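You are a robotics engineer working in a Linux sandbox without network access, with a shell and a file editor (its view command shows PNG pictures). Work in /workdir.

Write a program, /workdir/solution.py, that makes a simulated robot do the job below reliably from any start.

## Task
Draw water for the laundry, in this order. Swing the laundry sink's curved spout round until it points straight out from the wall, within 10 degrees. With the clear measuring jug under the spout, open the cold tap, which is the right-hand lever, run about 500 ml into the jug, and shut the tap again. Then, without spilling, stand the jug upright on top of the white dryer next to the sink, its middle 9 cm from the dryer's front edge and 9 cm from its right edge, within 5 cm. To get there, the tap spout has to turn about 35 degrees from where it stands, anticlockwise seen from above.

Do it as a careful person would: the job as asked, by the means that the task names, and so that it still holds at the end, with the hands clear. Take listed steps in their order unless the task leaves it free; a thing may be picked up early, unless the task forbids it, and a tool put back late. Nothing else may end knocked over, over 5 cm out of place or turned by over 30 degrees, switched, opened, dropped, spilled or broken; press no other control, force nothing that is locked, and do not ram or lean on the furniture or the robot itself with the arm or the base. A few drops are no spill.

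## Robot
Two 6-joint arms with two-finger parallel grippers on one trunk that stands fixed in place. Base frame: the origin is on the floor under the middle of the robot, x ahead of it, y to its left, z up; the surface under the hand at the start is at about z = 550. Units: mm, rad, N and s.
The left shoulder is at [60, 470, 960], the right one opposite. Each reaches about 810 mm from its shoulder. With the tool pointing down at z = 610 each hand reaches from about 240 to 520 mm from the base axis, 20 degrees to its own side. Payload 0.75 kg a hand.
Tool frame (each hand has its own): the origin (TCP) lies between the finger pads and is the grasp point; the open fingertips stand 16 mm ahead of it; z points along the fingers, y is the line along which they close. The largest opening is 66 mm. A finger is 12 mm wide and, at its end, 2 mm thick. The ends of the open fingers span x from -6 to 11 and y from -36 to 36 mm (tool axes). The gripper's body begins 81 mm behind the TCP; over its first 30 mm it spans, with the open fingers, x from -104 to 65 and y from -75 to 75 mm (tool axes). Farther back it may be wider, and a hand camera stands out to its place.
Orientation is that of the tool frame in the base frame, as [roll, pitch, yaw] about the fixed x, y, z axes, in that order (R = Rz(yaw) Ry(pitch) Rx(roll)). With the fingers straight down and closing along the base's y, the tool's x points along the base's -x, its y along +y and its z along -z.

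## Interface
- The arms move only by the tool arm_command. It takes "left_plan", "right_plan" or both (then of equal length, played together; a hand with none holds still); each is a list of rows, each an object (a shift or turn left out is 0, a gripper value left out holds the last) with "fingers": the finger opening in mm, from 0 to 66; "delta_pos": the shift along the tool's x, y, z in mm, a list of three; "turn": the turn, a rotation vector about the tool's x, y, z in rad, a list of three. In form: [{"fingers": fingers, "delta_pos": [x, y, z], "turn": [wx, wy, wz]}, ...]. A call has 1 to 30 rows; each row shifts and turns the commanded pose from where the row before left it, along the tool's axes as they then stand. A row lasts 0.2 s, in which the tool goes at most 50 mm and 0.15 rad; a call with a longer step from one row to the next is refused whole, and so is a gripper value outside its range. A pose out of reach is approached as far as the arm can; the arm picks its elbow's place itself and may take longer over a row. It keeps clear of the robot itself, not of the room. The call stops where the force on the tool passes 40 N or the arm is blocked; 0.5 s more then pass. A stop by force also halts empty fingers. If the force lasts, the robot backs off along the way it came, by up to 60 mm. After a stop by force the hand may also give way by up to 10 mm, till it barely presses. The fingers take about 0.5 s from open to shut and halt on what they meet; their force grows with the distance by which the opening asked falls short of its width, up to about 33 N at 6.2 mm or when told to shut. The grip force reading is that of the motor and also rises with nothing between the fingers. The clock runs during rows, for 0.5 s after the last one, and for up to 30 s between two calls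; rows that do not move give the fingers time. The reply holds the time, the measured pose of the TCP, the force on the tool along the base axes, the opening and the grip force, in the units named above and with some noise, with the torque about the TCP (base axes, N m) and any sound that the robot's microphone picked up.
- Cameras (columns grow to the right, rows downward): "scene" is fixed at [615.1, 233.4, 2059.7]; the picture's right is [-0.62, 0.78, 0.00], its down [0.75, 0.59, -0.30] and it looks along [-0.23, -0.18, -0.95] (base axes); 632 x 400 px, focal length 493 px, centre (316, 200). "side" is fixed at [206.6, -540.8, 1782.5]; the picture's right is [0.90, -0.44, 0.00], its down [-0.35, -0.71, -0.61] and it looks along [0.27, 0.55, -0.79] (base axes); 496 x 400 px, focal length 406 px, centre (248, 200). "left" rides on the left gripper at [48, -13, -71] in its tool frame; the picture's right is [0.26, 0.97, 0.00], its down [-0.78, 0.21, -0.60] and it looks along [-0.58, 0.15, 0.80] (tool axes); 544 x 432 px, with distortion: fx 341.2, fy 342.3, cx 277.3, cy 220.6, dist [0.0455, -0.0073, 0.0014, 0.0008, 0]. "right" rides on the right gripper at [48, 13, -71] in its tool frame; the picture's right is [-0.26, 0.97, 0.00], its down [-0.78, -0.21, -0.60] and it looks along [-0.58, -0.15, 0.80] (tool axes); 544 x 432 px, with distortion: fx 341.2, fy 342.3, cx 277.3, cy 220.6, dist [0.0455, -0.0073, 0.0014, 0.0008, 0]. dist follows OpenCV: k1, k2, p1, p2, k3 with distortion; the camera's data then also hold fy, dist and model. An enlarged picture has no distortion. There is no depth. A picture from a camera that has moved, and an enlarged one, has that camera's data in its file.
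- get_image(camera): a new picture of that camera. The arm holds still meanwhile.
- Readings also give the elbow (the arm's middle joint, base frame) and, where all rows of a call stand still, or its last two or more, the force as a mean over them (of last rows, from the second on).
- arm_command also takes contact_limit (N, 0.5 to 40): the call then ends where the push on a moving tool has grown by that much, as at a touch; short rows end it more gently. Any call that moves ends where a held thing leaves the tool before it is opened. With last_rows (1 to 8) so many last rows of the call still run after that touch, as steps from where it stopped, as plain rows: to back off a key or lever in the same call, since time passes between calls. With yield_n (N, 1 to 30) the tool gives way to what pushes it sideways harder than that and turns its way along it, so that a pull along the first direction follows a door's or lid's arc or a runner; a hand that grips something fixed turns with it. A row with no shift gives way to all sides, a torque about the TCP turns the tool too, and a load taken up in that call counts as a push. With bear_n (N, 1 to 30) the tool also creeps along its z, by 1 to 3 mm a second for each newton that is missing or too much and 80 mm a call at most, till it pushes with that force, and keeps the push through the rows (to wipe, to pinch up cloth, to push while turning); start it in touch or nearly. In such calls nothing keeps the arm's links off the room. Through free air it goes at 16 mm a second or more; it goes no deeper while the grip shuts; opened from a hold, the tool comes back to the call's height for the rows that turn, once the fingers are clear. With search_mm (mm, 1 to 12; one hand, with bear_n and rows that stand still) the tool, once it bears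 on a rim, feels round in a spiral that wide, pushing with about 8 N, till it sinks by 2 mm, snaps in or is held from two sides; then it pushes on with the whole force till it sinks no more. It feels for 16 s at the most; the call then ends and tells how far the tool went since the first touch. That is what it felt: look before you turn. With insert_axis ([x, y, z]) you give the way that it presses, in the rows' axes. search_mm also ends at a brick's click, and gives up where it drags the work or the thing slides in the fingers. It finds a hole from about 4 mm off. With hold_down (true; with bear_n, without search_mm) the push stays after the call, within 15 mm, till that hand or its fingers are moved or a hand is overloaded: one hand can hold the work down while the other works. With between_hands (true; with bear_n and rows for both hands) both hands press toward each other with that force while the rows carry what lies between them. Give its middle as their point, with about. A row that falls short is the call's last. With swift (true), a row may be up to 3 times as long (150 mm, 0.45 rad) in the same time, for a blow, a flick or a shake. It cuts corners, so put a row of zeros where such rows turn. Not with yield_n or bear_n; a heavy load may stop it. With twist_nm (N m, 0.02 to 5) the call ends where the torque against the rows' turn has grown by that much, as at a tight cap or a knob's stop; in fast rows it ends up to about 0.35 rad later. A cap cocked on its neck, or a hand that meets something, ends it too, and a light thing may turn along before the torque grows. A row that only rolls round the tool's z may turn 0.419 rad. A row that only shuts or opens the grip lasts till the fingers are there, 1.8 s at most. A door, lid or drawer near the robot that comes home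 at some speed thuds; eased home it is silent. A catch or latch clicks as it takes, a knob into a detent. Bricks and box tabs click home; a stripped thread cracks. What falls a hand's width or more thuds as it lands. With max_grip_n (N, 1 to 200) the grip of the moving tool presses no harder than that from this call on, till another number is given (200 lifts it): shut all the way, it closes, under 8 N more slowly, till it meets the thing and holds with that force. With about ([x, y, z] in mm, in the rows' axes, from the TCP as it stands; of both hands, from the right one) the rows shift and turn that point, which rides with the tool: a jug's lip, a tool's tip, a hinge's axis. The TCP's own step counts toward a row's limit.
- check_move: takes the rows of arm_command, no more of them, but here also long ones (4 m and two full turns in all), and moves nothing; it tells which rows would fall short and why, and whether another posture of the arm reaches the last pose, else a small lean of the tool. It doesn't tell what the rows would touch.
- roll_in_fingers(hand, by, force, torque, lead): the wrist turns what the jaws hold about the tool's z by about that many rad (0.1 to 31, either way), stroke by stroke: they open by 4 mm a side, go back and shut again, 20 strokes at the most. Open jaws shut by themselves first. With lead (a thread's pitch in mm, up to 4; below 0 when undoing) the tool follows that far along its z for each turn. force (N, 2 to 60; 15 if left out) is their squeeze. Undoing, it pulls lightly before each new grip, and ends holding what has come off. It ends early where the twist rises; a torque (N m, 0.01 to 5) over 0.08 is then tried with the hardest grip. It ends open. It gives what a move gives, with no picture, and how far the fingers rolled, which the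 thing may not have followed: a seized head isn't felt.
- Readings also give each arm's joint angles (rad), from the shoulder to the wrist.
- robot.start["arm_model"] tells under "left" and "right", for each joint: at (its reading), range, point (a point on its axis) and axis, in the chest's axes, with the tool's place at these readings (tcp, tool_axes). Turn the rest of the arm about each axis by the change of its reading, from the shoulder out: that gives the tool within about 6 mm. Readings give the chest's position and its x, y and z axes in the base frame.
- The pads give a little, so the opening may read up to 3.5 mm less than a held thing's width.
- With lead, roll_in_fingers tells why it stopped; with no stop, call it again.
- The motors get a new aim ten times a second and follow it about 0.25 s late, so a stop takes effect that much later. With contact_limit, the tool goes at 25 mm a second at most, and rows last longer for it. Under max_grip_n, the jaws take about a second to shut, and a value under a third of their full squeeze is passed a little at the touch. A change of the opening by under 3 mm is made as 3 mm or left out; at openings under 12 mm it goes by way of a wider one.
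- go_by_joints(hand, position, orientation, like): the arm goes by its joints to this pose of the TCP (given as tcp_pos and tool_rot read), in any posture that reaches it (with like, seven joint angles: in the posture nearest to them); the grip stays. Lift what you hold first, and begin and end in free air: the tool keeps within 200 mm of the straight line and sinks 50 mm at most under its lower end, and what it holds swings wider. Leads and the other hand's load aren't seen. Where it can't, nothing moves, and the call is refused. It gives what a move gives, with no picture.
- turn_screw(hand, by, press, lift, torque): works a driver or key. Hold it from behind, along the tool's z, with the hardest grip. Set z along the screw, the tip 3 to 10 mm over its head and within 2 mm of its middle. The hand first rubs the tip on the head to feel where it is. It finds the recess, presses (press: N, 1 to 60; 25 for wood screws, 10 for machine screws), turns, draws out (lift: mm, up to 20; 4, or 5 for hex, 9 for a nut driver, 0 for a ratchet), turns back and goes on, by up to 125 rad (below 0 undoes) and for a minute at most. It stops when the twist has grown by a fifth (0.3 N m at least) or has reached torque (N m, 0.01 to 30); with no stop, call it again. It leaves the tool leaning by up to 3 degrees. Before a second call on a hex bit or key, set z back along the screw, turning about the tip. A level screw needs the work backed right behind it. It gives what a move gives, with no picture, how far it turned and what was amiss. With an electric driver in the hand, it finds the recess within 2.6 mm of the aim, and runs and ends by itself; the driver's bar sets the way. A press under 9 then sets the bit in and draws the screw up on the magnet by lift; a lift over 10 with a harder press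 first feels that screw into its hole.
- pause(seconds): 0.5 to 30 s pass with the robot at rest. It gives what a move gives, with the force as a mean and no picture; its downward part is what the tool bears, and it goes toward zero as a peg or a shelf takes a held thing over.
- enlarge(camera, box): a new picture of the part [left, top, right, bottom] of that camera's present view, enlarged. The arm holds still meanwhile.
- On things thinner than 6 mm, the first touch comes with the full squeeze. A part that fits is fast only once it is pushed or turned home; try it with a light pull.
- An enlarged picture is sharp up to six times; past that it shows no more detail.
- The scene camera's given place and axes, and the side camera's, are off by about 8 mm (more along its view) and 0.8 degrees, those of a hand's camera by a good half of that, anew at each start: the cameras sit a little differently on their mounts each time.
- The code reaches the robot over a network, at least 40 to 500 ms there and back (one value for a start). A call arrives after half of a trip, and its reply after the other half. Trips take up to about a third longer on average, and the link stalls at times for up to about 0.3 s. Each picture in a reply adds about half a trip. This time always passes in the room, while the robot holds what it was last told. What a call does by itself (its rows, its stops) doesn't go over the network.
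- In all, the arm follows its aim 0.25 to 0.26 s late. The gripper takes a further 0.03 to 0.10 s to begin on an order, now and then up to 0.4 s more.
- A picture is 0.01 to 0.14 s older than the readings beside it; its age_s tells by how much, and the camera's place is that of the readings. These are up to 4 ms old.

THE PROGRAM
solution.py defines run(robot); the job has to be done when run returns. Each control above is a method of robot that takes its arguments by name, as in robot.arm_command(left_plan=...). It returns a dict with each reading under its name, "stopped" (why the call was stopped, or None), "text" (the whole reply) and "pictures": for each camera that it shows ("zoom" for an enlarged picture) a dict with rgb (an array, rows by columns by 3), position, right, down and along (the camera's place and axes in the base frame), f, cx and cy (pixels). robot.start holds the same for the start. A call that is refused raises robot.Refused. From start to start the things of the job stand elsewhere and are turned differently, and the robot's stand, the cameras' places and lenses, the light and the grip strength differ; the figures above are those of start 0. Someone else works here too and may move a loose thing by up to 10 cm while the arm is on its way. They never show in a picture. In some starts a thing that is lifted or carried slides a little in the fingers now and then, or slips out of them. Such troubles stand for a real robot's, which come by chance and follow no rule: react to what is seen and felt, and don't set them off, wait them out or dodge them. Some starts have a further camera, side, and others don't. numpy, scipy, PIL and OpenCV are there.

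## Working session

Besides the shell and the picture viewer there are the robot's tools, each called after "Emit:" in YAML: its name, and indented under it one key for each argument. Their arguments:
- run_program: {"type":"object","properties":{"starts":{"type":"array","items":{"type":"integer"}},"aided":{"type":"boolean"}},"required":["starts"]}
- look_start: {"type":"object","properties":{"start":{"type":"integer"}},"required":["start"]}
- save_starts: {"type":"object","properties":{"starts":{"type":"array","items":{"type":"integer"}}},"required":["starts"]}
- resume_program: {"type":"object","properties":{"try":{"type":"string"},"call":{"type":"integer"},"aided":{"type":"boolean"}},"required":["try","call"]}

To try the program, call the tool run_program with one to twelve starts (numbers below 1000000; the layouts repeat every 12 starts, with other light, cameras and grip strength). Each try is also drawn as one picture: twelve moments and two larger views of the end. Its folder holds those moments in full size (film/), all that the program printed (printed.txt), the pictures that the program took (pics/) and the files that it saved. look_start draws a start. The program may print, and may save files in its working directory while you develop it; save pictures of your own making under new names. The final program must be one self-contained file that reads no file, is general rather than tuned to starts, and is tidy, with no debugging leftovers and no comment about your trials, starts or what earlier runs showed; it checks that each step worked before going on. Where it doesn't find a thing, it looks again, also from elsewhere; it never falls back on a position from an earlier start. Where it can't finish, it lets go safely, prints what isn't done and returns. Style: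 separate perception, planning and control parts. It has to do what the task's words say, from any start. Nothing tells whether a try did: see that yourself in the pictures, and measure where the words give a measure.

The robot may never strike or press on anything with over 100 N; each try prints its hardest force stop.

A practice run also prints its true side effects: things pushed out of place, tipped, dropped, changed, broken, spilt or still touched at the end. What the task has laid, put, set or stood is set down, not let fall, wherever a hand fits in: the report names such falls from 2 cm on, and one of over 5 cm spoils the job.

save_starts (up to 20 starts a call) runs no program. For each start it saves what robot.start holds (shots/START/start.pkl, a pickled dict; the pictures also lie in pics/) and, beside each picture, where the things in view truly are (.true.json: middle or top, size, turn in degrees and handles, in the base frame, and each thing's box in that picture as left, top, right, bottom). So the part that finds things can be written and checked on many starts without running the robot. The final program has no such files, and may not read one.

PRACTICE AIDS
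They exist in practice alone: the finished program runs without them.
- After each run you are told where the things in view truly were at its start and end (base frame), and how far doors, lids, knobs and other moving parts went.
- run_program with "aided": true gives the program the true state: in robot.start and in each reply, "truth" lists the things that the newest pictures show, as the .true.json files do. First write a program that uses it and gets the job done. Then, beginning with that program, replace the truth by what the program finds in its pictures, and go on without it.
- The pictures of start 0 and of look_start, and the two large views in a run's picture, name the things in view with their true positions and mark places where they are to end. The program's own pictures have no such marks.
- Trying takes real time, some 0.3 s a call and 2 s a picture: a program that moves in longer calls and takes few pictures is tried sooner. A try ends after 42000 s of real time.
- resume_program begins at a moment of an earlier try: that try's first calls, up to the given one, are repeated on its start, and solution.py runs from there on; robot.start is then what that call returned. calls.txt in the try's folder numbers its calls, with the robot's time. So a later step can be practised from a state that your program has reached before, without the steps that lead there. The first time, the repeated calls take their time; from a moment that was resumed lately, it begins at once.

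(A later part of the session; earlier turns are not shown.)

Emit:
run_program:
  starts: [3,6,13,0]
  aided: true

```text
start 3: the program ran to its end; ended at 186 s after 137 calls; force stops 1, the hardest at 40 N; side effects: none; picture: runs/023_start3/film.png
truly, at the start (base frame, mm): tap spout middle [733.0, -175.0, 1130.0], turned to -35.0 degrees (shut 0.0, open 60.0); measuring jug middle [573.0, -189.0, 622.0], turned 89.0 degrees; tumble dryer top top [535.0, 460.0, 850.0], turned -90.0 degrees; tumble dryer program dial middle [236.0, 465.0, 776.0], turned to 0.0 degrees (shut 0.0, open 315.0); lint roller middle [614.0, 320.0, 1446.0], turned -96.0 degrees; hand towel middle [552.0, 599.0, 861.0], its own corners [[401.0, 700.0, 853.0], [399.0, 693.0, 859.0], [396.0, 685.0, 864.0], [415.0, 699.0, 870.0]], 26% lying open
truly, at the end (base frame, mm): tap spout middle [719.0, -221.0, 1130.0], turned to 1.1 degrees (shut 0.0, open 60.0); measuring jug middle [317.0, 225.0, 922.0], turned -110.0 degrees; tumble dryer top top [535.0, 460.0, 850.0], turned -90.0 degrees; tumble dryer program dial middle [236.0, 465.0, 776.0], turned to 0.0 degrees (shut 0.0, open 315.0); hand towel middle [552.0, 599.0, 861.0], its own corners [[401.0, 700.0, 853.0], [399.0, 693.0, 859.0], [396.0, 685.0, 864.0], [415.0, 699.0, 870.0]], 26% lying open
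truly, parts that move: tap spout turns from 0 (shut) to 60 (open) degrees: -35 at the start, -35 to 1.1 on the way, 1.1 at the end; tumble dryer program dial turns from 0 (shut) to 315 (open) degrees: 0 at the start, 0 to 0 on the way, 0 at the end; hot tap turns from 0 (shut) to 85 (open) degrees: 0 at the start, 0 to 0 on the way, 0 at the end; cold tap turns from 0 (shut) to 85 (open) degrees: 0 at the start, 0 to 27 on the way, 0.9 at the end
STOP 56 lead stopped in row 8 (right hand): the force on the tool passed its limit at 40 N (the readings are from after the stop); the commanded pose is now the measured one
Done: the jug stands on the dryer with about 510 ml in it.

start 6: the program ran to its end; ended at 170 s after 161 calls; force stops 1, the hardest at 40 N; side effects: none; picture: runs/023_start6/film.png
truly, at the start (base frame, mm): tap spout middle [733.0, -225.0, 1130.0], turned to -35.0 degrees (shut 0.0, open 60.0); measuring jug middle [593.0, -264.0, 622.0], turned 91.0 degrees; tumble dryer top top [535.0, 410.0, 850.0], turned -90.0 degrees; hand towel middle [552.0, 549.0, 861.0], its own corners [[401.0, 650.0, 853.0], [399.0, 643.0, 859.0], [396.0, 635.0, 864.0], [415.0, 649.0, 870.0]], 26% lying open; tumble dryer program dial middle [236.0, 415.0, 776.0], turned to 0.0 degrees (shut 0.0, open 315.0); tumble dryer water tank middle [318.0, 598.0, 768.0], slid to 0.0 (shut 0.0, open 200.0)
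truly, at the end (base frame, mm): tap spout middle [719.0, -270.0, 1130.0], turned to 0.2 degrees (shut 0.0, open 60.0); measuring jug middle [327.0, 189.0, 922.0], turned -112.0 degrees; tumble dryer top top [535.0, 410.0, 850.0], turned -90.0 degrees; tumble dryer program dial middle [236.0, 415.0, 776.0], turned to 0.0 degrees (shut 0.0, open 315.0); hand towel middle [552.0, 549.0, 861.0], its own corners [[401.0, 650.0, 853.0], [399.0, 643.0, 859.0], [396.0, 635.0, 864.0], [415.0, 649.0, 870.0]], 26% lying open; tumble dryer water tank middle [318.0, 598.0, 768.0], slid to 0.0 (shut 0.0, open 200.0)
truly, parts that move: tap spout turns from 0 (shut) to 60 (open) degrees: -35 at the start, -35.2 to 0.2 on the way, 0.2 at the end; tumble dryer program dial turns from 0 (shut) to 315 (open) degrees: 0 at the start, 0 to 0 on the way, 0 at the end; tumble dryer water tank slides from 0 (shut) to 200 (open) mm: 0 at the start, 0 to 0 on the way, 0 at the end; tumble dryer start button slides from 0 (shut) to 2 (open) mm: -0 at the start, -0 to -0 on the way, -0 at the end; hot tap turns from 0 (shut) to 85 (open) degrees: 0 at the start, 0 to 0 on the way, 0 at the end; cold tap turns from 0 (shut) to 85 (open) degrees: 0 at the start, 0 to 27.6 on the way, -0 at the end
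STOP 116 lever stopped in row 7 (right hand): the force on the tool passed its limit at 40 N (the readings are from after the stop); the commanded pose is now the measured one
Done: the jug stands on the dryer with about 501 ml in it.

start 13: the program ran to its end; ended at 4 s after 5 calls; force stops 0; side effects: none; picture: runs/023_start13/film.png
truly, at the start (base frame, mm): tap spout middle [733.0, -175.0, 1130.0], turned to -35.0 degrees (shut 0.0, open 60.0); measuring jug middle [596.0, -230.0, 622.0], turned 1.0 degrees; tumble dryer top top [535.0, 460.0, 850.0], turned -90.0 degrees; tumble dryer program dial middle [236.0, 465.0, 776.0], turned to 0.0 degrees (shut 0.0, open 315.0); lint roller middle [614.0, 320.0, 1446.0], turned -96.0 degrees; hand towel middle [552.0, 598.0, 861.0], its own corners [[401.0, 700.0, 853.0], [399.0, 693.0, 859.0], [397.0, 685.0, 864.0], [415.0, 699.0, 870.0]], 26% lying open
truly, at the end (base frame, mm): tap spout middle [733.0, -175.0, 1130.0], turned to -35.0 degrees (shut 0.0, open 60.0); measuring jug middle [596.0, -230.0, 622.0], turned 1.0 degrees; tumble dryer top top [535.0, 460.0, 850.0], turned -90.0 degrees; tumble dryer program dial middle [236.0, 465.0, 776.0], turned to 0.0 degrees (shut 0.0, open 315.0); lint roller middle [614.0, 320.0, 1446.0], turned -96.0 degrees; hand towel middle [552.0, 598.0, 861.0], its own corners [[401.0, 700.0, 853.0], [399.0, 693.0, 859.0], [397.0, 685.0, 864.0], [415.0, 699.0, 870.0]], 26% lying open
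truly, parts that move: tap spout turns from 0 (shut) to 60 (open) degrees: -35 at the start, -35 to -35 on the way, -35 at the end; tumble dryer program dial turns from 0 (shut) to 315 (open) degrees: 0 at the start, 0 to 0 on the way, 0 at the end
Stopped: the right arm cannot reach [ 210.  -61. 1150.]. Not done: find the sink and the dryer; swing the spout straight out; run 500 ml into the jug and shut the tap; stand the jug in its place on the dryer

start 0: the program ran to its end; ended at 201 s after 170 calls; force stops 0; side effects: none; picture: runs/023_start0/film.png
truly, at the start (base frame, mm): tap spout middle [733.0, -225.0, 1130.0], turned to -35.0 degrees (shut 0.0, open 60.0); measuring jug middle [589.0, -318.0, 622.0], turned 2.0 degrees; tumble dryer top top [535.0, 410.0, 850.0], turned -90.0 degrees; hand towel middle [552.0, 548.0, 861.0], its own corners [[401.0, 650.0, 853.0], [399.0, 643.0, 859.0], [397.0, 635.0, 864.0], [415.0, 649.0, 870.0]], 26% lying open; tumble dryer program dial middle [236.0, 415.0, 776.0], turned to 0.0 degrees (shut 0.0, open 315.0); tumble dryer water tank middle [318.0, 598.0, 768.0], slid to 0.0 (shut 0.0, open 200.0)
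truly, at the end (base frame, mm): tap spout middle [719.0, -273.0, 1130.0], turned to 2.0 degrees (shut 0.0, open 60.0); measuring jug middle [334.0, 192.0, 922.0], turned -112.0 degrees; tumble dryer top top [535.0, 410.0, 850.0], turned -90.0 degrees; tumble dryer program dial middle [236.0, 415.0, 776.0], turned to 0.0 degrees (shut 0.0, open 315.0); hand towel middle [552.0, 548.0, 861.0], its own corners [[401.0, 650.0, 853.0], [399.0, 643.0, 859.0], [397.0, 635.0, 864.0], [415.0, 649.0, 870.0]], 26% lying open; tumble dryer water tank middle [318.0, 598.0, 768.0], slid to 0.0 (shut 0.0, open 200.0)
truly, parts that move: tap spout turns from 0 (shut) to 60 (open) degrees: -35 at the start, -35 to 2 on the way, 2 at the end; tumble dryer program dial turns from 0 (shut) to 315 (open) degrees: 0 at the start, 0 to 0 on the way, 0 at the end; tumble dryer water tank slides from 0 (shut) to 200 (open) mm: 0 at the start, 0 to 0 on the way, 0 at the end; tumble dryer start button slides from 0 (shut) to 2 (open) mm: -0 at the start, -0 to -0 on the way, -0 at the end; hot tap turns from 0 (shut) to 85 (open) degrees: 0 at the start, 0 to 0 on the way, 0 at the end; cold tap turns from 0 (shut) to 85 (open) degrees: 0 at the start, 0 to 30.1 on the way, -0 at the end
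Done: the jug stands on the dryer with about 501 ml in it.
```

```bash
cd /workdir; python3 dev/brief.py 023
```

```text
023_start0 198.4s sink:scene/0.52 dryer:-545.,382.4,0.40,90.,90. spout:-34.50/0.83 spout:2.00/0.74 left:0.71 left:0.61 j.44(0,-0,0) j.53(-0,0,0) PINCH j.07(-18,-81,124) j.50(0,-0,0) j.62(-0,-0,0) PINCH j.57(0,-1,0) j.57(2,1,1) j.65(2,1,1) PINCH j.60(2,1,1) j.56(2,1,1) j.61(2,0,1) L2.80@0.92[0.0] j.65(2,0,0) flow:22.62/0.90 L3.40@0.92[1.1] PRESSED L1.80@0.91[-0.0] j.50(2,0,1) j.56(2,0,1) j.50(9,5,1) S46/83.47[46,t1] S43/94.53[49,t4] S42/95.49[50,t7] S43/93.40[50,t8] S44/93.43[50,t7] S42/94.49[50,t7] lower(t8,z847) rest(t0,z850) rest(t0,z850) rest(t0,z850) released(t0,z850) j.48(6,6,-1) placed:8.86 | water [29, 55] [416, 433, 501, 501, 505]
023_start13 3.6s sink:scene/0.70 released(t0,z550) | water [] []
023_start3 182.5s sink:scene/0.58 dryer:-547.,380.4,0.51,74.1,73.9 spout:-34.00/0.85 spout:1.50/0.69 left:0.66 left:0.54 j.64(2,-1,-1) j.72(2,-1,-1) PINCH j.53(2,-1,0) j.60(3,1,0) j.70(3,1,0) L1.80@0.96[0.0] j.70(2,0,-1) flow:20.44/0.86 L4.00@0.97[2.0] PRESSED L1.60@0.95[0.9] j.52(3,1,0) j.62(3,0,0) j.53(10,1,0) S44/83.50[45,t1] S44/83.46[45,t1] S44/84.41[45,t1] S44/84.39[45,t2] S44/85.46[45,t2] S42/85.34[45,t1] lower(t3,z850) rest(t0,z850) released(t0,z850) j.44(3,2,13) placed:29.11 | water [29, 62] [390, 463, 510, 510, 514]
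023_start6 166.9s sink:scene/0.70 dryer:-547.,380.4,0.48,88.,90. spout:-33.50/0.81 spout:1.50/0.70 left:0.73 left:0.63 j.60(3,-2,0) j.71(2,-2,0) PINCH j.23(-17,48,-151) j.54(2,-0,-1) j.63(2,-1,-1) PINCH j.63(2,0,0) j.56(3,1,0) j.63(3,1,1) L0.60@0.97[0.0] j.75(4,1,0) flow:20.18/1.22 L2.60@0.98[2.4] PRESSED L0.60@0.97[-0.0] j.50(3,1,1) j.59(3,1,1) j.45(17,2,0) S45/83.41[47,t1] S46/84.43[46,t1] S45/84.42[46,t1] S46/85.40[46,t2] S49/91.45[54,t8] S49/91.37[53,t6] lower(t6,z851) rest(t0,z850) released(t0,z850) j.44(3,3,0) placed:12.92 | water [0, 37] [412, 429, 501, 497, 501]
```

```bash
cd /workdir; ls; ls dev dev/src; wc -l dev/src/*.py; cat dev/build.py
```

```text
dev
pics
runs
shots
solution.py
start0
dev:
__pycache__
arm.py
brief.py
build.py
cam.py
data.py
dryers.py
fake.py
fitsink.py
hooks.py
ident.py
jug.pkl
kin.py
lib.py
m.png
m_left.png
m_right.png
m_scene.png
m_side.png
mont.py
reg.pkl
right2.png
scene2.png
seats.py
side2.png
sinkfit.pkl
src
src_v1
summ.py
t1.py
t10.py
t11.py
t12.py
t13.py
t14.py
t15.py
t16.py
t17.py
t18.py
t19.py
t2.py
t20.py
t21.py
t22.py
t23.py
t24.py
t3.py
t4.py
t5.py
t6.py
t7.py
t8.py
t9.py
tilt.txt
vis.py
x_data.py
x_full.py
x_hold.py
x_hold2.py

dev/src:
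00_head.py
10_geometry.py
20_vision.py
30_things.py
40_eyes.py
45_planning.py
50_control.py
60_job.py
   15 dev/src/00_head.py
  135 dev/src/10_geometry.py
  205 dev/src/20_vision.py
  325 dev/src/30_things.py
  145 dev/src/40_eyes.py
  137 dev/src/45_planning.py
  149 dev/src/50_control.py
  449 dev/src/60_job.py
 1560 total
import sys,glob,os
d=os.path.dirname(os.path.abspath(__file__))
parts=[open(f).read().rstrip('\n') for f in sorted(glob.glob(d+'/src/*.py'))]
lib='\n\n\n'.join(parts)+'\n'
open(d+'/lib.py','w').write(lib)
if len(sys.argv)>1:
    extra='' if sys.argv[1]=='final' else '\n\n'+open(d+'/hooks.py').read()+'\n\n'+open(d+'/'+sys.argv[1]).read()
    open(d+'/../solution.py','w').write(lib+extra)
```

```bash
cd /workdir; cat dev/src/00_head.py dev/src/10_geometry.py dev/src/45_planning.py
```

```text
"""Draw half a litre of cold water into the measuring jug and stand the jug on the dryer.

Lengths are in mm, angles in rad, and places in the robot's base frame unless said otherwise.
"""

from contextlib import suppress

import cv2
import numpy as np
from numpy import radians
from scipy.spatial.transform import Rotation
from scipy.stats import theilslopes

VOLUME = 500.0              # ml
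SPOT_FROM_EDGES = 90.0      # of the jug's middle, from the dryer's front and right edges
# --------------------------------------------------------------------------------------
# Geometry
# --------------------------------------------------------------------------------------

UP = np.array([0.0, 0.0, 1.0])
FINGERTIP = 16.0            # ahead of the TCP


class Failure(Exception):
    """A step of the job that cannot be finished."""


def unit(vector):
    vector = np.asarray(vector, float)
    return vector / np.linalg.norm(vector, axis=-1, keepdims=True)


def wrap(angle):
    return (angle + np.pi) % (2 * np.pi) - np.pi


def rot_x(angle):
    c, s = np.cos(angle), np.sin(angle)
    return np.array([[1, 0, 0], [0, c, -s], [0, s, c]])


def rot_y(angle):
    c, s = np.cos(angle), np.sin(angle)
    return np.array([[c, 0, s], [0, 1, 0], [-s, 0, c]])


def rot_z(angle):
    c, s = np.cos(angle), np.sin(angle)
    return np.array([[c, -s, 0], [s, c, 0], [0, 0, 1]])


def from_rotvec(vector):
    return Rotation.from_rotvec(vector).as_matrix()


def to_rotvec(matrix):
    return Rotation.from_matrix(matrix).as_rotvec()


def tool_axes(heading, tilt, roll=0.0):
    """Fingers leaning by `tilt` from straight down toward `heading`."""
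    return rot_z(heading) @ rot_y(np.pi - tilt) @ rot_z(roll)


def bearing(vector):
    return np.arctan2(vector[1], vector[0])


class Frame:
    """An upright frame: a place and a turn about the vertical."""

    def __init__(self, x, y, yaw=0.0, z=0.0):
        self.origin = np.array([x, y, z], float)
        self.yaw = float(wrap(yaw))
        self.axes = rot_z(yaw)

    def to_base(self, points):
        return np.asarray(points, float) @ self.axes.T + self.origin

    def to_local(self, points):
        return (np.asarray(points, float) - self.origin) @ self.axes

    def vector(self):
        return np.array([self.origin[0], self.origin[1], self.yaw])


class Chain:
    """Kinematics of one arm: waist, shoulder and elbow, then a roll-pitch-roll wrist."""

    JOINTS = [0, 1, 3, 4, 5, 6]

    def __init__(self, start, hand):
        model = start["arm_model"][hand]
        at = np.array(model["at"])[self.JOINTS]
        points = np.array(model["point"])[self.JOINTS]
        self.sense = np.sign(model["axis"][0][2])
        self.limits = np.array(model["range"])[self.JOINTS]
        self.shoulder = points[1] + start["chest position"]
        self.upper = (points[2] - points[1]) @ rot_z(self.sense * at[0]) @ rot_y(at[1])
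        self.forearm = np.linalg.norm(points[4] - points[2])
        self.hand = np.linalg.norm(model["tcp"] - points[4])

    def links(self, q):
        """Elbow, wrist, TCP, the tool's axes and the six joint axes."""
        waist = rot_z(self.sense * q[0])
        fore = waist @ rot_y(q[1] + q[2])
        rolled = fore @ rot_z(self.sense * q[3])
        axes = rolled @ rot_y(q[4]) @ rot_z(self.sense * q[5])
        elbow = self.shoulder + waist @ rot_y(q[1]) @ self.upper
        wrist = elbow + self.forearm * fore[:, 2]
        joint_axes = np.array([self.sense * UP, waist[:, 1], waist[:, 1],
                               self.sense * fore[:, 2], rolled[:, 1], self.sense * axes[:, 2]])
        return elbow, wrist, wrist + self.hand * axes[:, 2], axes, joint_axes

    def pose(self, q):
        return self.links(q)[2:4]

    def jacobian(self, q, point):
        """Shift of a point that rides on the tool, and the tool's turn, per joint."""
        elbow, wrist, _, _, joint_axes = self.links(q)
        pivots = np.array([self.shoulder, self.shoulder, elbow, wrist, wrist, wrist])
        return np.vstack([np.cross(joint_axes, point - pivots).T, joint_axes.T])

    def stretch(self, position, axes):
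        """Distance from the shoulder to the wrist."""
        return np.linalg.norm(position - self.hand * axes[:, 2] - self.shoulder)

    def solve(self, position, axes, near=None):
        """Elbow-up joints for a pose, the wrist nearest to `near`; None if out of reach."""
        reach = position - self.hand * axes[:, 2] - self.shoulder
        span, upper = np.linalg.norm(reach), np.linalg.norm(self.upper)
        cosine = (span ** 2 - upper ** 2 - self.forearm ** 2) / (2 * upper * self.forearm)
        if abs(cosine) >= 1:
            return None
        bend = np.arccos(cosine)
        lean = np.arccos(reach[2] / span) - np.arctan2(self.forearm * np.sin(bend),
                                                       upper + self.forearm * cosine)
        crank = np.arctan2(self.upper[0], self.upper[2])
        wrist = (rot_z(bearing(reach)) @ rot_y(lean + bend)).T @ axes
        near = np.zeros(6) if near is None else near
        options = []
        for side in (1, -1):
            pitch = side * np.arccos(np.clip(wrist[2, 2], -1, 1))
            roll = bearing(side * wrist[:, 2]) if abs(pitch) > 1e-3 else self.sense * near[3]
            twist = bearing(((rot_z(roll) @ rot_y(pitch)).T @ wrist)[:, 0])
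            q = np.array([bearing(reach), lean - crank, bend + crank, roll, pitch, twist])
            q[[0, 3, 5]] *= self.sense
            if np.all((q > self.limits[:, 0] + 0.04) & (q < self.limits[:, 1] - 0.04)):
                options.append(q)
        return min(options, key=lambda q: np.abs(q - near)[3:].sum(), default=None)
# --------------------------------------------------------------------------------------
# Planning
# --------------------------------------------------------------------------------------

HAND_BOX = np.vstack([grid([-104, 65], [-75, 75], [-81, -130]), grid([0], [-50, 50], [0])])
EASY_STRETCH, LADEN_STRETCH, MOST_STRETCH = 550.0, 560.0, 590.0     # shoulder to wrist
WATCH_POSTS = [(1300, 560, radians(15)), (1120, 570, radians(28)), (1160, 570, radians(22))]
HOVER = 30.0                # of the carried jug over the place where it is set down


def radial_pose(shoulder, toward, distance, height, tilt):
    """A pose in the arm's own vertical plane, `distance` out on the way to a point."""
    heading = bearing(toward - shoulder)
    position = shoulder + distance * rot_z(heading)[:, 0]
    return np.r_[position[:2], height], tool_axes(heading, tilt)


def distance_out(shoulder, point):
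    return np.hypot(*(point - shoulder)[:2])


def drawn_in(shoulder, point, distance):
    return point + distance * unit((shoulder - point) * [1, 1, 0])


def backed_off(pose, distance):
    position, axes = pose
    return position - distance * axes[:, 2], axes


def raised(pose, height):
    return pose[0] + height * UP, pose[1]


def held(jug, hold):
    """The tool's pose for a hold that is given in the jug's frame."""
    return jug.to_base(hold[0]), jug.axes @ hold[1]


def watch_pose(shoulder, point, wrist_height, wrist_reach, tilt):
    """For the left camera: over the sink's side, short of the right hand's room."""
    reach = min(np.sqrt(wrist_reach ** 2 - (wrist_height - shoulder[2]) ** 2),
                distance_out(shoulder, point) - 400)
    return backed_off(radial_pose(shoulder, point, reach, wrist_height, tilt), -200)


def spout_pose(sink, angle):
    axes = tool_axes(sink.yaw + radians(8), radians(65))
    return backed_off((sink.spout_point(angle, 1098), axes), -4)


def lever_pose(shoulder, sink, angle):
    """From a little to the right, which keeps the hand out of the stream and the wrist bent."""
    heading = bearing(sink.lever_point(0, 74) - shoulder) + radians(14)
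    axes = tool_axes(heading, radians(80))
    return backed_off((sink.lever_point(angle, 74), axes), -5)


def press_pose(shoulder, sink, angle):
    """The tips of the nearly shut fingers against the front of the lever."""
    return backed_off(lever_pose(shoulder, sink, angle), FINGERTIP + 10)


def rim_hold(angle, side, lean):
    """A pinch on the jug's wall, `angle` round from the handle."""
    height = Jug.HEIGHT - 13
    slope = np.arctan2(Jug.TOP_RADIUS - Jug.FOOT_RADIUS, Jug.HEIGHT)
    axes = rot_z(angle) @ rot_y(slope) @ tool_axes(side * np.pi / 2, lean)
    return rot_z(angle) @ [Jug.radius(height) - Jug.WALL / 2, 0, height], axes


def jug_way(shoulder, jug, target, turn):
    """Places of the jug as it is moved and turned just over the sink's floor."""
    count = int(max(np.linalg.norm(target.origin - jug.origin) / 15, abs(turn) / radians(7))) + 2
    inward = unit((shoulder - target.origin) * [1, 1, 0]) * 30 * abs(turn) / np.pi
    return [Jug(*(jug.origin + (target.origin - jug.origin) * s + inward * np.sin(np.pi * s))[:2],
                jug.yaw + turn * s, jug.origin[2]) for s in np.linspace(0, 1, count)]


def plan_shift(arm, sink, jug, target):
    """A rim hold and a way to bring the jug to its target, or as far round as the arm can."""
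    def cost(hold, way):
        q, worst = None, 0.0
        for pose in [raised(held(way[0], hold), 60)] + [held(place, hold) for place in way]:
            before, q = q, arm.chain.solve(pose[0] - arm.shift, pose[1], q)
            if q is None or q[4] < radians(20) or sink.clearance(HAND_BOX @ pose[1].T + pose[0]) < 12:
                return np.inf
            if before is not None and np.abs(q - before).max() > 1:
                return np.inf
            worst = max(worst, arm.chain.stretch(pose[0] - arm.shift, pose[1]))
        return np.inf if worst > MOST_STRETCH else max(worst, EASY_STRETCH)

    angles = radians([40, 55, 70, 85, 100, 115, 130])
    choices = grid(np.r_[angles, -angles], [1, -1], radians([0, 10, -10, 20, -20, 30, -30]))
    for share in (1.0, 0.75, 0.5, 0.25, 0.0):
        way = jug_way(arm.shoulder, jug, target, share * wrap(target.yaw - jug.yaw))
        checked = way[:-1:3] + way[-1:]
        costs = [cost(rim_hold(angle, side, lean), checked)
                 + 25 * abs(lean) + 5 * abs(abs(angle) - 1.5) for angle, side, lean in choices]
        if np.isfinite(min(costs)):
            return rim_hold(*choices[np.argmin(costs)]), way
    raise Failure("the jug stands where the hand cannot take it")


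def carry_pose(shoulder, place, seat, sag=0.5):
    """The tool's pose that has the jug's foot at a place and its handle toward the shoulder.

    A jug that has slid hangs more safely if it keeps a share `sag` of that slide as a lean.
    """
    lean = sag * max(seat.tilt - Seat.TILT, 0.0)
    axes = rot_z(bearing(shoulder - place)) @ rot_y(-lean)
    return place + Jug.FOOT_RADIUS * np.sin(lean) * UP + axes @ seat.hold[0], axes @ seat.hold[1]


def choose_spot(arm, view, dryer):
    """The asked place on the dryer, or the nearest that is well clear and in easy reach."""
    offsets = grid(span(30, 2.0), span(30, 2.0), [0.0])
    offsets = offsets[np.linalg.norm(offsets, axis=1) <= 30]
    spots = dryer.asked_spot() + offsets
    poses = [carry_pose(arm.shoulder, spot, Seat()) for spot in spots]
    stretch = np.array([arm.chain.stretch(position - arm.shift, axes) for position, axes in poses])
    return spots[np.argmin(np.linalg.norm(offsets, axis=1)
                           + 3 * np.maximum(stretch - LADEN_STRETCH, 0)
                           + 3000 * clutter(view, spots, Jug.FOOT_RADIUS + 20))]


def way_out_of_sink(shoulder, start):
    """Under and over the sink's rim, drawn in far enough to rise clear of the spout."""
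    inner = radial_pose(shoulder, start, 445, 0.0, 0.0)[0]
    return inner + (Sink.FLOOR + 170) * UP, inner + (Sink.RIM + 70) * UP


def way_to_spot(shoulder, start, spot):
    """High over the sink's rim, then lower as the arm stretches out."""
    end = drawn_in(shoulder, spot, 7) + HOVER * UP
    return [np.r_[(start + (end - start) * share)[:2], height]
            for share, height in ((0.4, start[2]), (0.8, start[2] - 12), (1.0, end[2]))]
```

```bash
cd /workdir; cat dev/src/50_control.py dev/src/40_eyes.py
```

```text
# --------------------------------------------------------------------------------------
# Control
# --------------------------------------------------------------------------------------

class Arm:
    """One arm, commanded in true poses: it allows for joint errors, friction and load."""

    STIFFNESS = np.array([80.0, 185.0, 320.0, 40.0, 110.0, 20.0])        # N m per rad
    FRICTION = radians([0.15, 1.05, 0.55, 0.25, 0.28, 0.3])              # dead band, each way
    DROOP = radians([0.0, 1.0, 0.25, 0.0, 0.06, 0.0])
    MAX_ROWS, ROW_TIME = 30, 0.2

    def __init__(self, robot, hand):
        self.robot, self.hand = robot, hand
        self.chain = Chain(robot.start, hand)
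        self.shift = np.zeros(3)            # true place of the arm's foot less the given one
        self.offset = np.zeros(6)           # true joints less the readings
        self.trim = np.zeros(6)             # what the aim has to add beyond the modelled lead
        self.heading = np.zeros(6)          # the way each joint last moved
        self.weight, self.weight_at = 0.0, np.zeros(3)      # the load, placed in the tool frame
        self.borne = 0.0                    # as much of it as the aim allows for so far
        self._note(robot.start)
        self.aim = self.chain.pose(self.read)       # the commanded pose
        self.goal = self.read.copy()                # the readings that it is meant to give

    def _note(self, reply):
        self.reply = reply
        self.read = np.array(reply[f"{self.hand}_joint angles"])[Chain.JOINTS]
        self.width = reply[f"{self.hand}_gripper_width"]
        self.force = np.array(reply[f"{self.hand}_wrist_force"])
        self.clock = reply["clock"]

    @property
    def joints(self):
        return self.read + self.offset

    @property
    def shoulder(self):
        return self.chain.shoulder + self.shift

    def pose(self, q=None):
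        position, axes = self.chain.pose(self.joints if q is None else q)
        return position + self.shift, axes

    def goal_pose(self):
        return self.pose(self.goal + self.offset)

    def solve(self, position, axes, near=None):
        q = self.chain.solve(position - self.shift, axes, self.joints if near is None else near)
        if q is None:
            raise Failure(f"the {self.hand} arm cannot reach {np.round(position)}")
        return q

    def _aim_for(self, goal):
        """The pose to command so that the soft joints come to rest at `goal`."""
        step = goal - self.goal
        moves = np.abs(step) > radians(0.04)
        self.heading[moves] = np.sign(step[moves])
        self.goal = goal
        self.borne += np.clip(self.weight - self.borne, -1, 1)
        position, axes = self.chain.pose(goal)
        lever = self.chain.jacobian(goal, position + axes @ self.weight_at)[2] / 1000
        return self.chain.pose(goal + self.FRICTION * self.heading - self.DROOP + self.trim
                               + self.borne * lever / self.STIFFNESS)

    def _rows_to(self, aim):
        (start, start_axes), (end, end_axes) = self.aim, aim
        turn = to_rotvec(start_axes.T @ end_axes)
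        count = int(max(np.linalg.norm(end - start) / 48, np.linalg.norm(turn) / 0.14)) + 1
        self.aim = aim
        return [{"delta_pos": ((end - start) / count @ start_axes
                               @ from_rotvec(turn * i / count)).tolist(),
                 "turn": (turn / count).tolist()} for i in range(count)]

    def _start_anew(self):
        """After a stop the commanded pose is the measured one."""
        self.aim, self.goal = self.chain.pose(self.read), self.read.copy()
        self.heading[:] = self.trim[:] = self.borne = 0

    def _send(self, rows, **options):
        for first in range(0, len(rows), self.MAX_ROWS):
            plan = {f"{self.hand}_plan": rows[first:first + self.MAX_ROWS]}
            self._note(self.robot.arm_command(**plan, **options))
            if self.reply["stopped"] or "out of reach" in self.reply["text"]:
                self._start_anew()
                return False
        return True

    def follow(self, path, fingers=None, **options):
        """Play true joint angles, one to a row. False if the arm was stopped."""
        rows = [row for q in path for row in self._rows_to(self._aim_for(q - self.offset))]
        if fingers is not None:
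            rows[0]["fingers"] = fingers
        return self._send(rows, **options)

    def through(self, poses, **options):
        path = [self.goal + self.offset]
        for position, axes in poses:
            path.append(self.solve(position, axes, path[-1]))
        return self.follow(path[1:], **options)

    def line(self, pose, step=25.0, least_rows=1, **options):
        """Move the TCP along a straight line, `step` mm to a row at the most."""
        position, axes = pose
        start, start_axes = self.goal_pose()
        turn = to_rotvec(axes @ start_axes.T)
        length = max(np.linalg.norm(position - start), 250 * np.linalg.norm(turn))
        count = max(int(length / step) + 1, least_rows)
        return self.through([(start + (position - start) * s, from_rotvec(turn * s) @ start_axes)
                             for s in np.arange(1, count + 1) / count], **options)

    def go(self, pose):
        """Swing by the joints through free air, to the posture with the least rolled wrist."""
        self.trim[:], self.borne, before = 0, self.weight, self.goal
        position, axes = aim = self._aim_for(self.solve(*pose, np.zeros(6)) - self.offset)
        like = np.zeros(7)
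        like[Chain.JOINTS] = self.goal
        try:
            self._note(self.robot.go_by_joints(
                hand=self.hand, position=position.tolist(), like=like.tolist(),
                orientation=Rotation.from_matrix(axes).as_euler("xyz").tolist()))
            self.aim = aim
        except self.robot.Refused:
            self.follow(np.linspace(before, self.goal, 20)[1:] + self.offset)
        if self.reply["stopped"]:
            self._start_anew()
            raise Failure(f"the {self.hand} arm met something on its way")

    def miss(self):
        return np.linalg.norm(self.chain.pose(self.goal)[0] - self.chain.pose(self.read)[0])

    def settle(self, tolerance=2.0, tries=2):
        """Take out what is left between the goal and the readings."""
        for _ in range(tries):
            if self.miss() < tolerance:
                break
            error = self.goal - self.read
            off = np.abs(error) > radians(0.1)
            self.trim[off] += error[off]
            self.heading[off] = np.sign(error[off])
            self.follow([self.goal + self.offset])

    def grip(self, opening, force=200):
        self._send([{"fingers": opening}, {}], max_grip_n=force)
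        return self.width

    def wait(self, seconds=0.0):
        """Stand still for a moment, which also renews the readings."""
        self._send([{}] * (1 + int(seconds / self.ROW_TIME)))
# --------------------------------------------------------------------------------------
# Perception: where the cameras and the hands truly are
# --------------------------------------------------------------------------------------

def as_seen(outline, view, error):
    """Move an outline so that the view shows it as a camera that is off by `error` would."""
    return outline.placed(-view.position - error[:3], np.eye(3)).placed(
        view.position, from_rotvec(-error[3:]))


def register(view, outline, covariance):
    """Error of a camera's pose (shift, turn), found from an outline of known place."""
    turn_spread = np.sqrt(np.trace(covariance[3:, 3:]) / 3)
    start = np.zeros(6)
    if turn_spread > radians(0.5):
        rays = outline.placed(-view.position, np.eye(3))
        rays = rays.only(unit(rays.points) @ view.axes[:, 2] > 0.5)
        half = 3.5 * turn_spread
        turns = grid(span(half, radians(0.6)), span(half, radians(0.6)),
                     span(half, radians(1.4))) @ view.axes.T
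        if len(rays.points):
            origins = np.tile(view.position, (len(turns), 1))
            start[3:] = turns[scan(view, rays, origins, from_rotvec(-turns), 2.5).argmax()]

    def model(error, guess):
        return [(view, as_seen(outline, view, error).only(
            view.shows(as_seen(outline, view, guess).points)))]

    return refine(model, start, np.zeros(6), covariance, (7, 6, 4, 3, 3, 2, 2))


def finger_outline():
    """The ends of the open fingers as the hand's camera sees them, in the tool frame."""
    def finger(side):
        upper, lower = np.array([8.5, 33.0 * side, 15.6]), np.array([-1.7, 33.0 * side, 15.6])
        outer = upper + [0, side, 0]
        return (Outline.path([outer + [5.8, 14.0 * side, -30], outer], 2.5, -side)
                + Outline.path([upper, lower], 1.3, -side)
                + Outline.path([lower, lower + [-10.3, 2.7 * side, -30]], 2.5, -side))

    return finger(1) + finger(-1)


def mask_fingers(view):
    """Leave out the dark shapes that reach in from the lower border of a hand's picture."""
    level = np.log(30 + 0.33 * np.percentile(view.rgb.mean(axis=2), 80))
    dark = cv2.morphologyEx((smooth(view.grey, 1.5) < level).astype(np.uint8), cv2.MORPH_OPEN,
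                            np.ones((5, 5), np.uint8))
    labels = cv2.connectedComponents(dark)[1]
    third = view.size[1] // 3
    fingers = np.isin(labels, np.r_[labels[-1], labels[third:, 0], labels[third:, -1]]) & (dark > 0)
    view.free = 1 - cv2.dilate(fingers.astype(np.float32), np.ones((9, 9), np.uint8))


class Eye:
    """A hand's camera. Each look at the sink also teaches it the errors of its arm.

    The errors are a shift of the arm's foot, an offset of each joint and the camera's seat
    on the gripper; a Kalman filter keeps them and hands the first two to the arm.
    """

    SPREAD = np.r_[20, 20, 3, radians([1.2, 0.8, 0.8, 2.2, 1.0, 2.2]), [4.5] * 3, radians([0.3] * 3)]
    PER_PICTURE = np.r_[[1.5] * 3, radians([0.25] * 3)]
    GOOD_MATCH = 0.45

    def __init__(self, robot, arm):
        self.robot, self.arm = robot, arm
        self.errors, self.covariance = np.zeros(15), np.diag(self.SPREAD ** 2)
        self.residue = np.zeros(6)      # what the newest picture showed beyond the filter
        self.view = None

    def _effect(self, view, of_arm=True):
        """Shift and turn of the camera for each of the errors."""
        effect = np.zeros((6, 15))
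        effect[:3, 9:12] = effect[3:, 12:] = self.arm.chain.pose(self.arm.read)[1]
        if of_arm:
            effect[:3, :3] = np.eye(3)
            effect[:, 3:9] = self.arm.chain.jacobian(self.arm.read, view.position)
        return effect

    def _learn(self, effect, expected, error, left):
        gain = self.covariance @ effect.T @ np.linalg.inv(expected)
        self.errors = self.errors + gain @ error
        self.covariance = self.covariance - gain @ (expected - left) @ gain.T
        self.arm.shift, self.arm.offset = self.errors[:3], self.errors[3:9]
        return error - effect @ gain @ error

    def _place(self, view):
        view.move(self._effect(view) @ self.errors + self.residue)
        return view

    def find_fingers(self, picture):
        """Learn the camera's seat from where the open fingers show."""
        view = View(picture)
        position, axes = self.arm.chain.pose(self.arm.read)
        fingers = finger_outline().placed(position, axes)
        shifts = grid(span(13, 1.0), span(13, 1.0), span(13.5, 1.5))
        scores = view.evidence(*view.trace(fingers.points - shifts[:, None], fingers.tangents),
                               fingers.light, blur=2.5).mean(axis=1)
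        effect = self._effect(view, of_arm=False)
        expected = effect @ self.covariance @ effect.T + np.diag((self.PER_PICTURE / 3) ** 2)
        error, left, match = refine(lambda error, _: [(view, as_seen(fingers, view, error))],
                                    np.r_[shifts[scores.argmax()], 0, 0, 0], np.zeros(6),
                                    expected, (8, 6, 4, 3, 2))
        if match > 0.7:
            self._learn(effect, expected, error, left)
        return match > 0.7

    def take(self, picture, landmarks=None):
        """Place a picture truly; `landmarks(eye position)` gives the outline to check it by."""
        view = View(picture)
        mask_fingers(view)
        self.residue, effect = np.zeros(6), self._effect(view)
        self._place(view)
        view.match = 0.0
        if landmarks is not None:
            expected = effect @ self.covariance @ effect.T + np.diag(self.PER_PICTURE ** 2)
            error, left, view.match = register(view, landmarks(view.position), expected)
            if view.match > self.GOOD_MATCH and error @ np.linalg.solve(expected, error) < 40:
                self.residue = self._learn(effect, expected, error, left)
                view.move(error)
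            else:
                view.match = 0.0
        self.view = view
        return view

    def look(self, landmarks=None):
        hand = self.arm.hand
        return self.take(self.robot.get_image(camera=hand)["pictures"][hand], landmarks)

    def zoom(self, point, half_height):
        """An enlarged picture round a point, from where the last look was taken."""
        view = self.view
        depth = max((point - view.position) @ view.axes[:, 2], 50.0)
        half = np.clip(half_height * view.focal[1] / depth / view.size[1], 1 / 12, 1 / 2) * view.size
        middle = np.clip(view.project(point), half, view.size - half)
        box = np.r_[np.ceil(middle - half), np.floor(middle + half)].astype(int).tolist()
        return self.take_zoom(self.robot.enlarge(camera=self.arm.hand, box=box)["pictures"]["zoom"])

    def take_zoom(self, picture):
        close = self._place(View(picture))
        rows, columns = np.indices(close.grey.shape)
        rays = (np.dstack([columns, rows]) - close.centre) / close.focal
        close.free = sample(self.view.free, self.view.centre + self.view.focal * rays)
        return close
```

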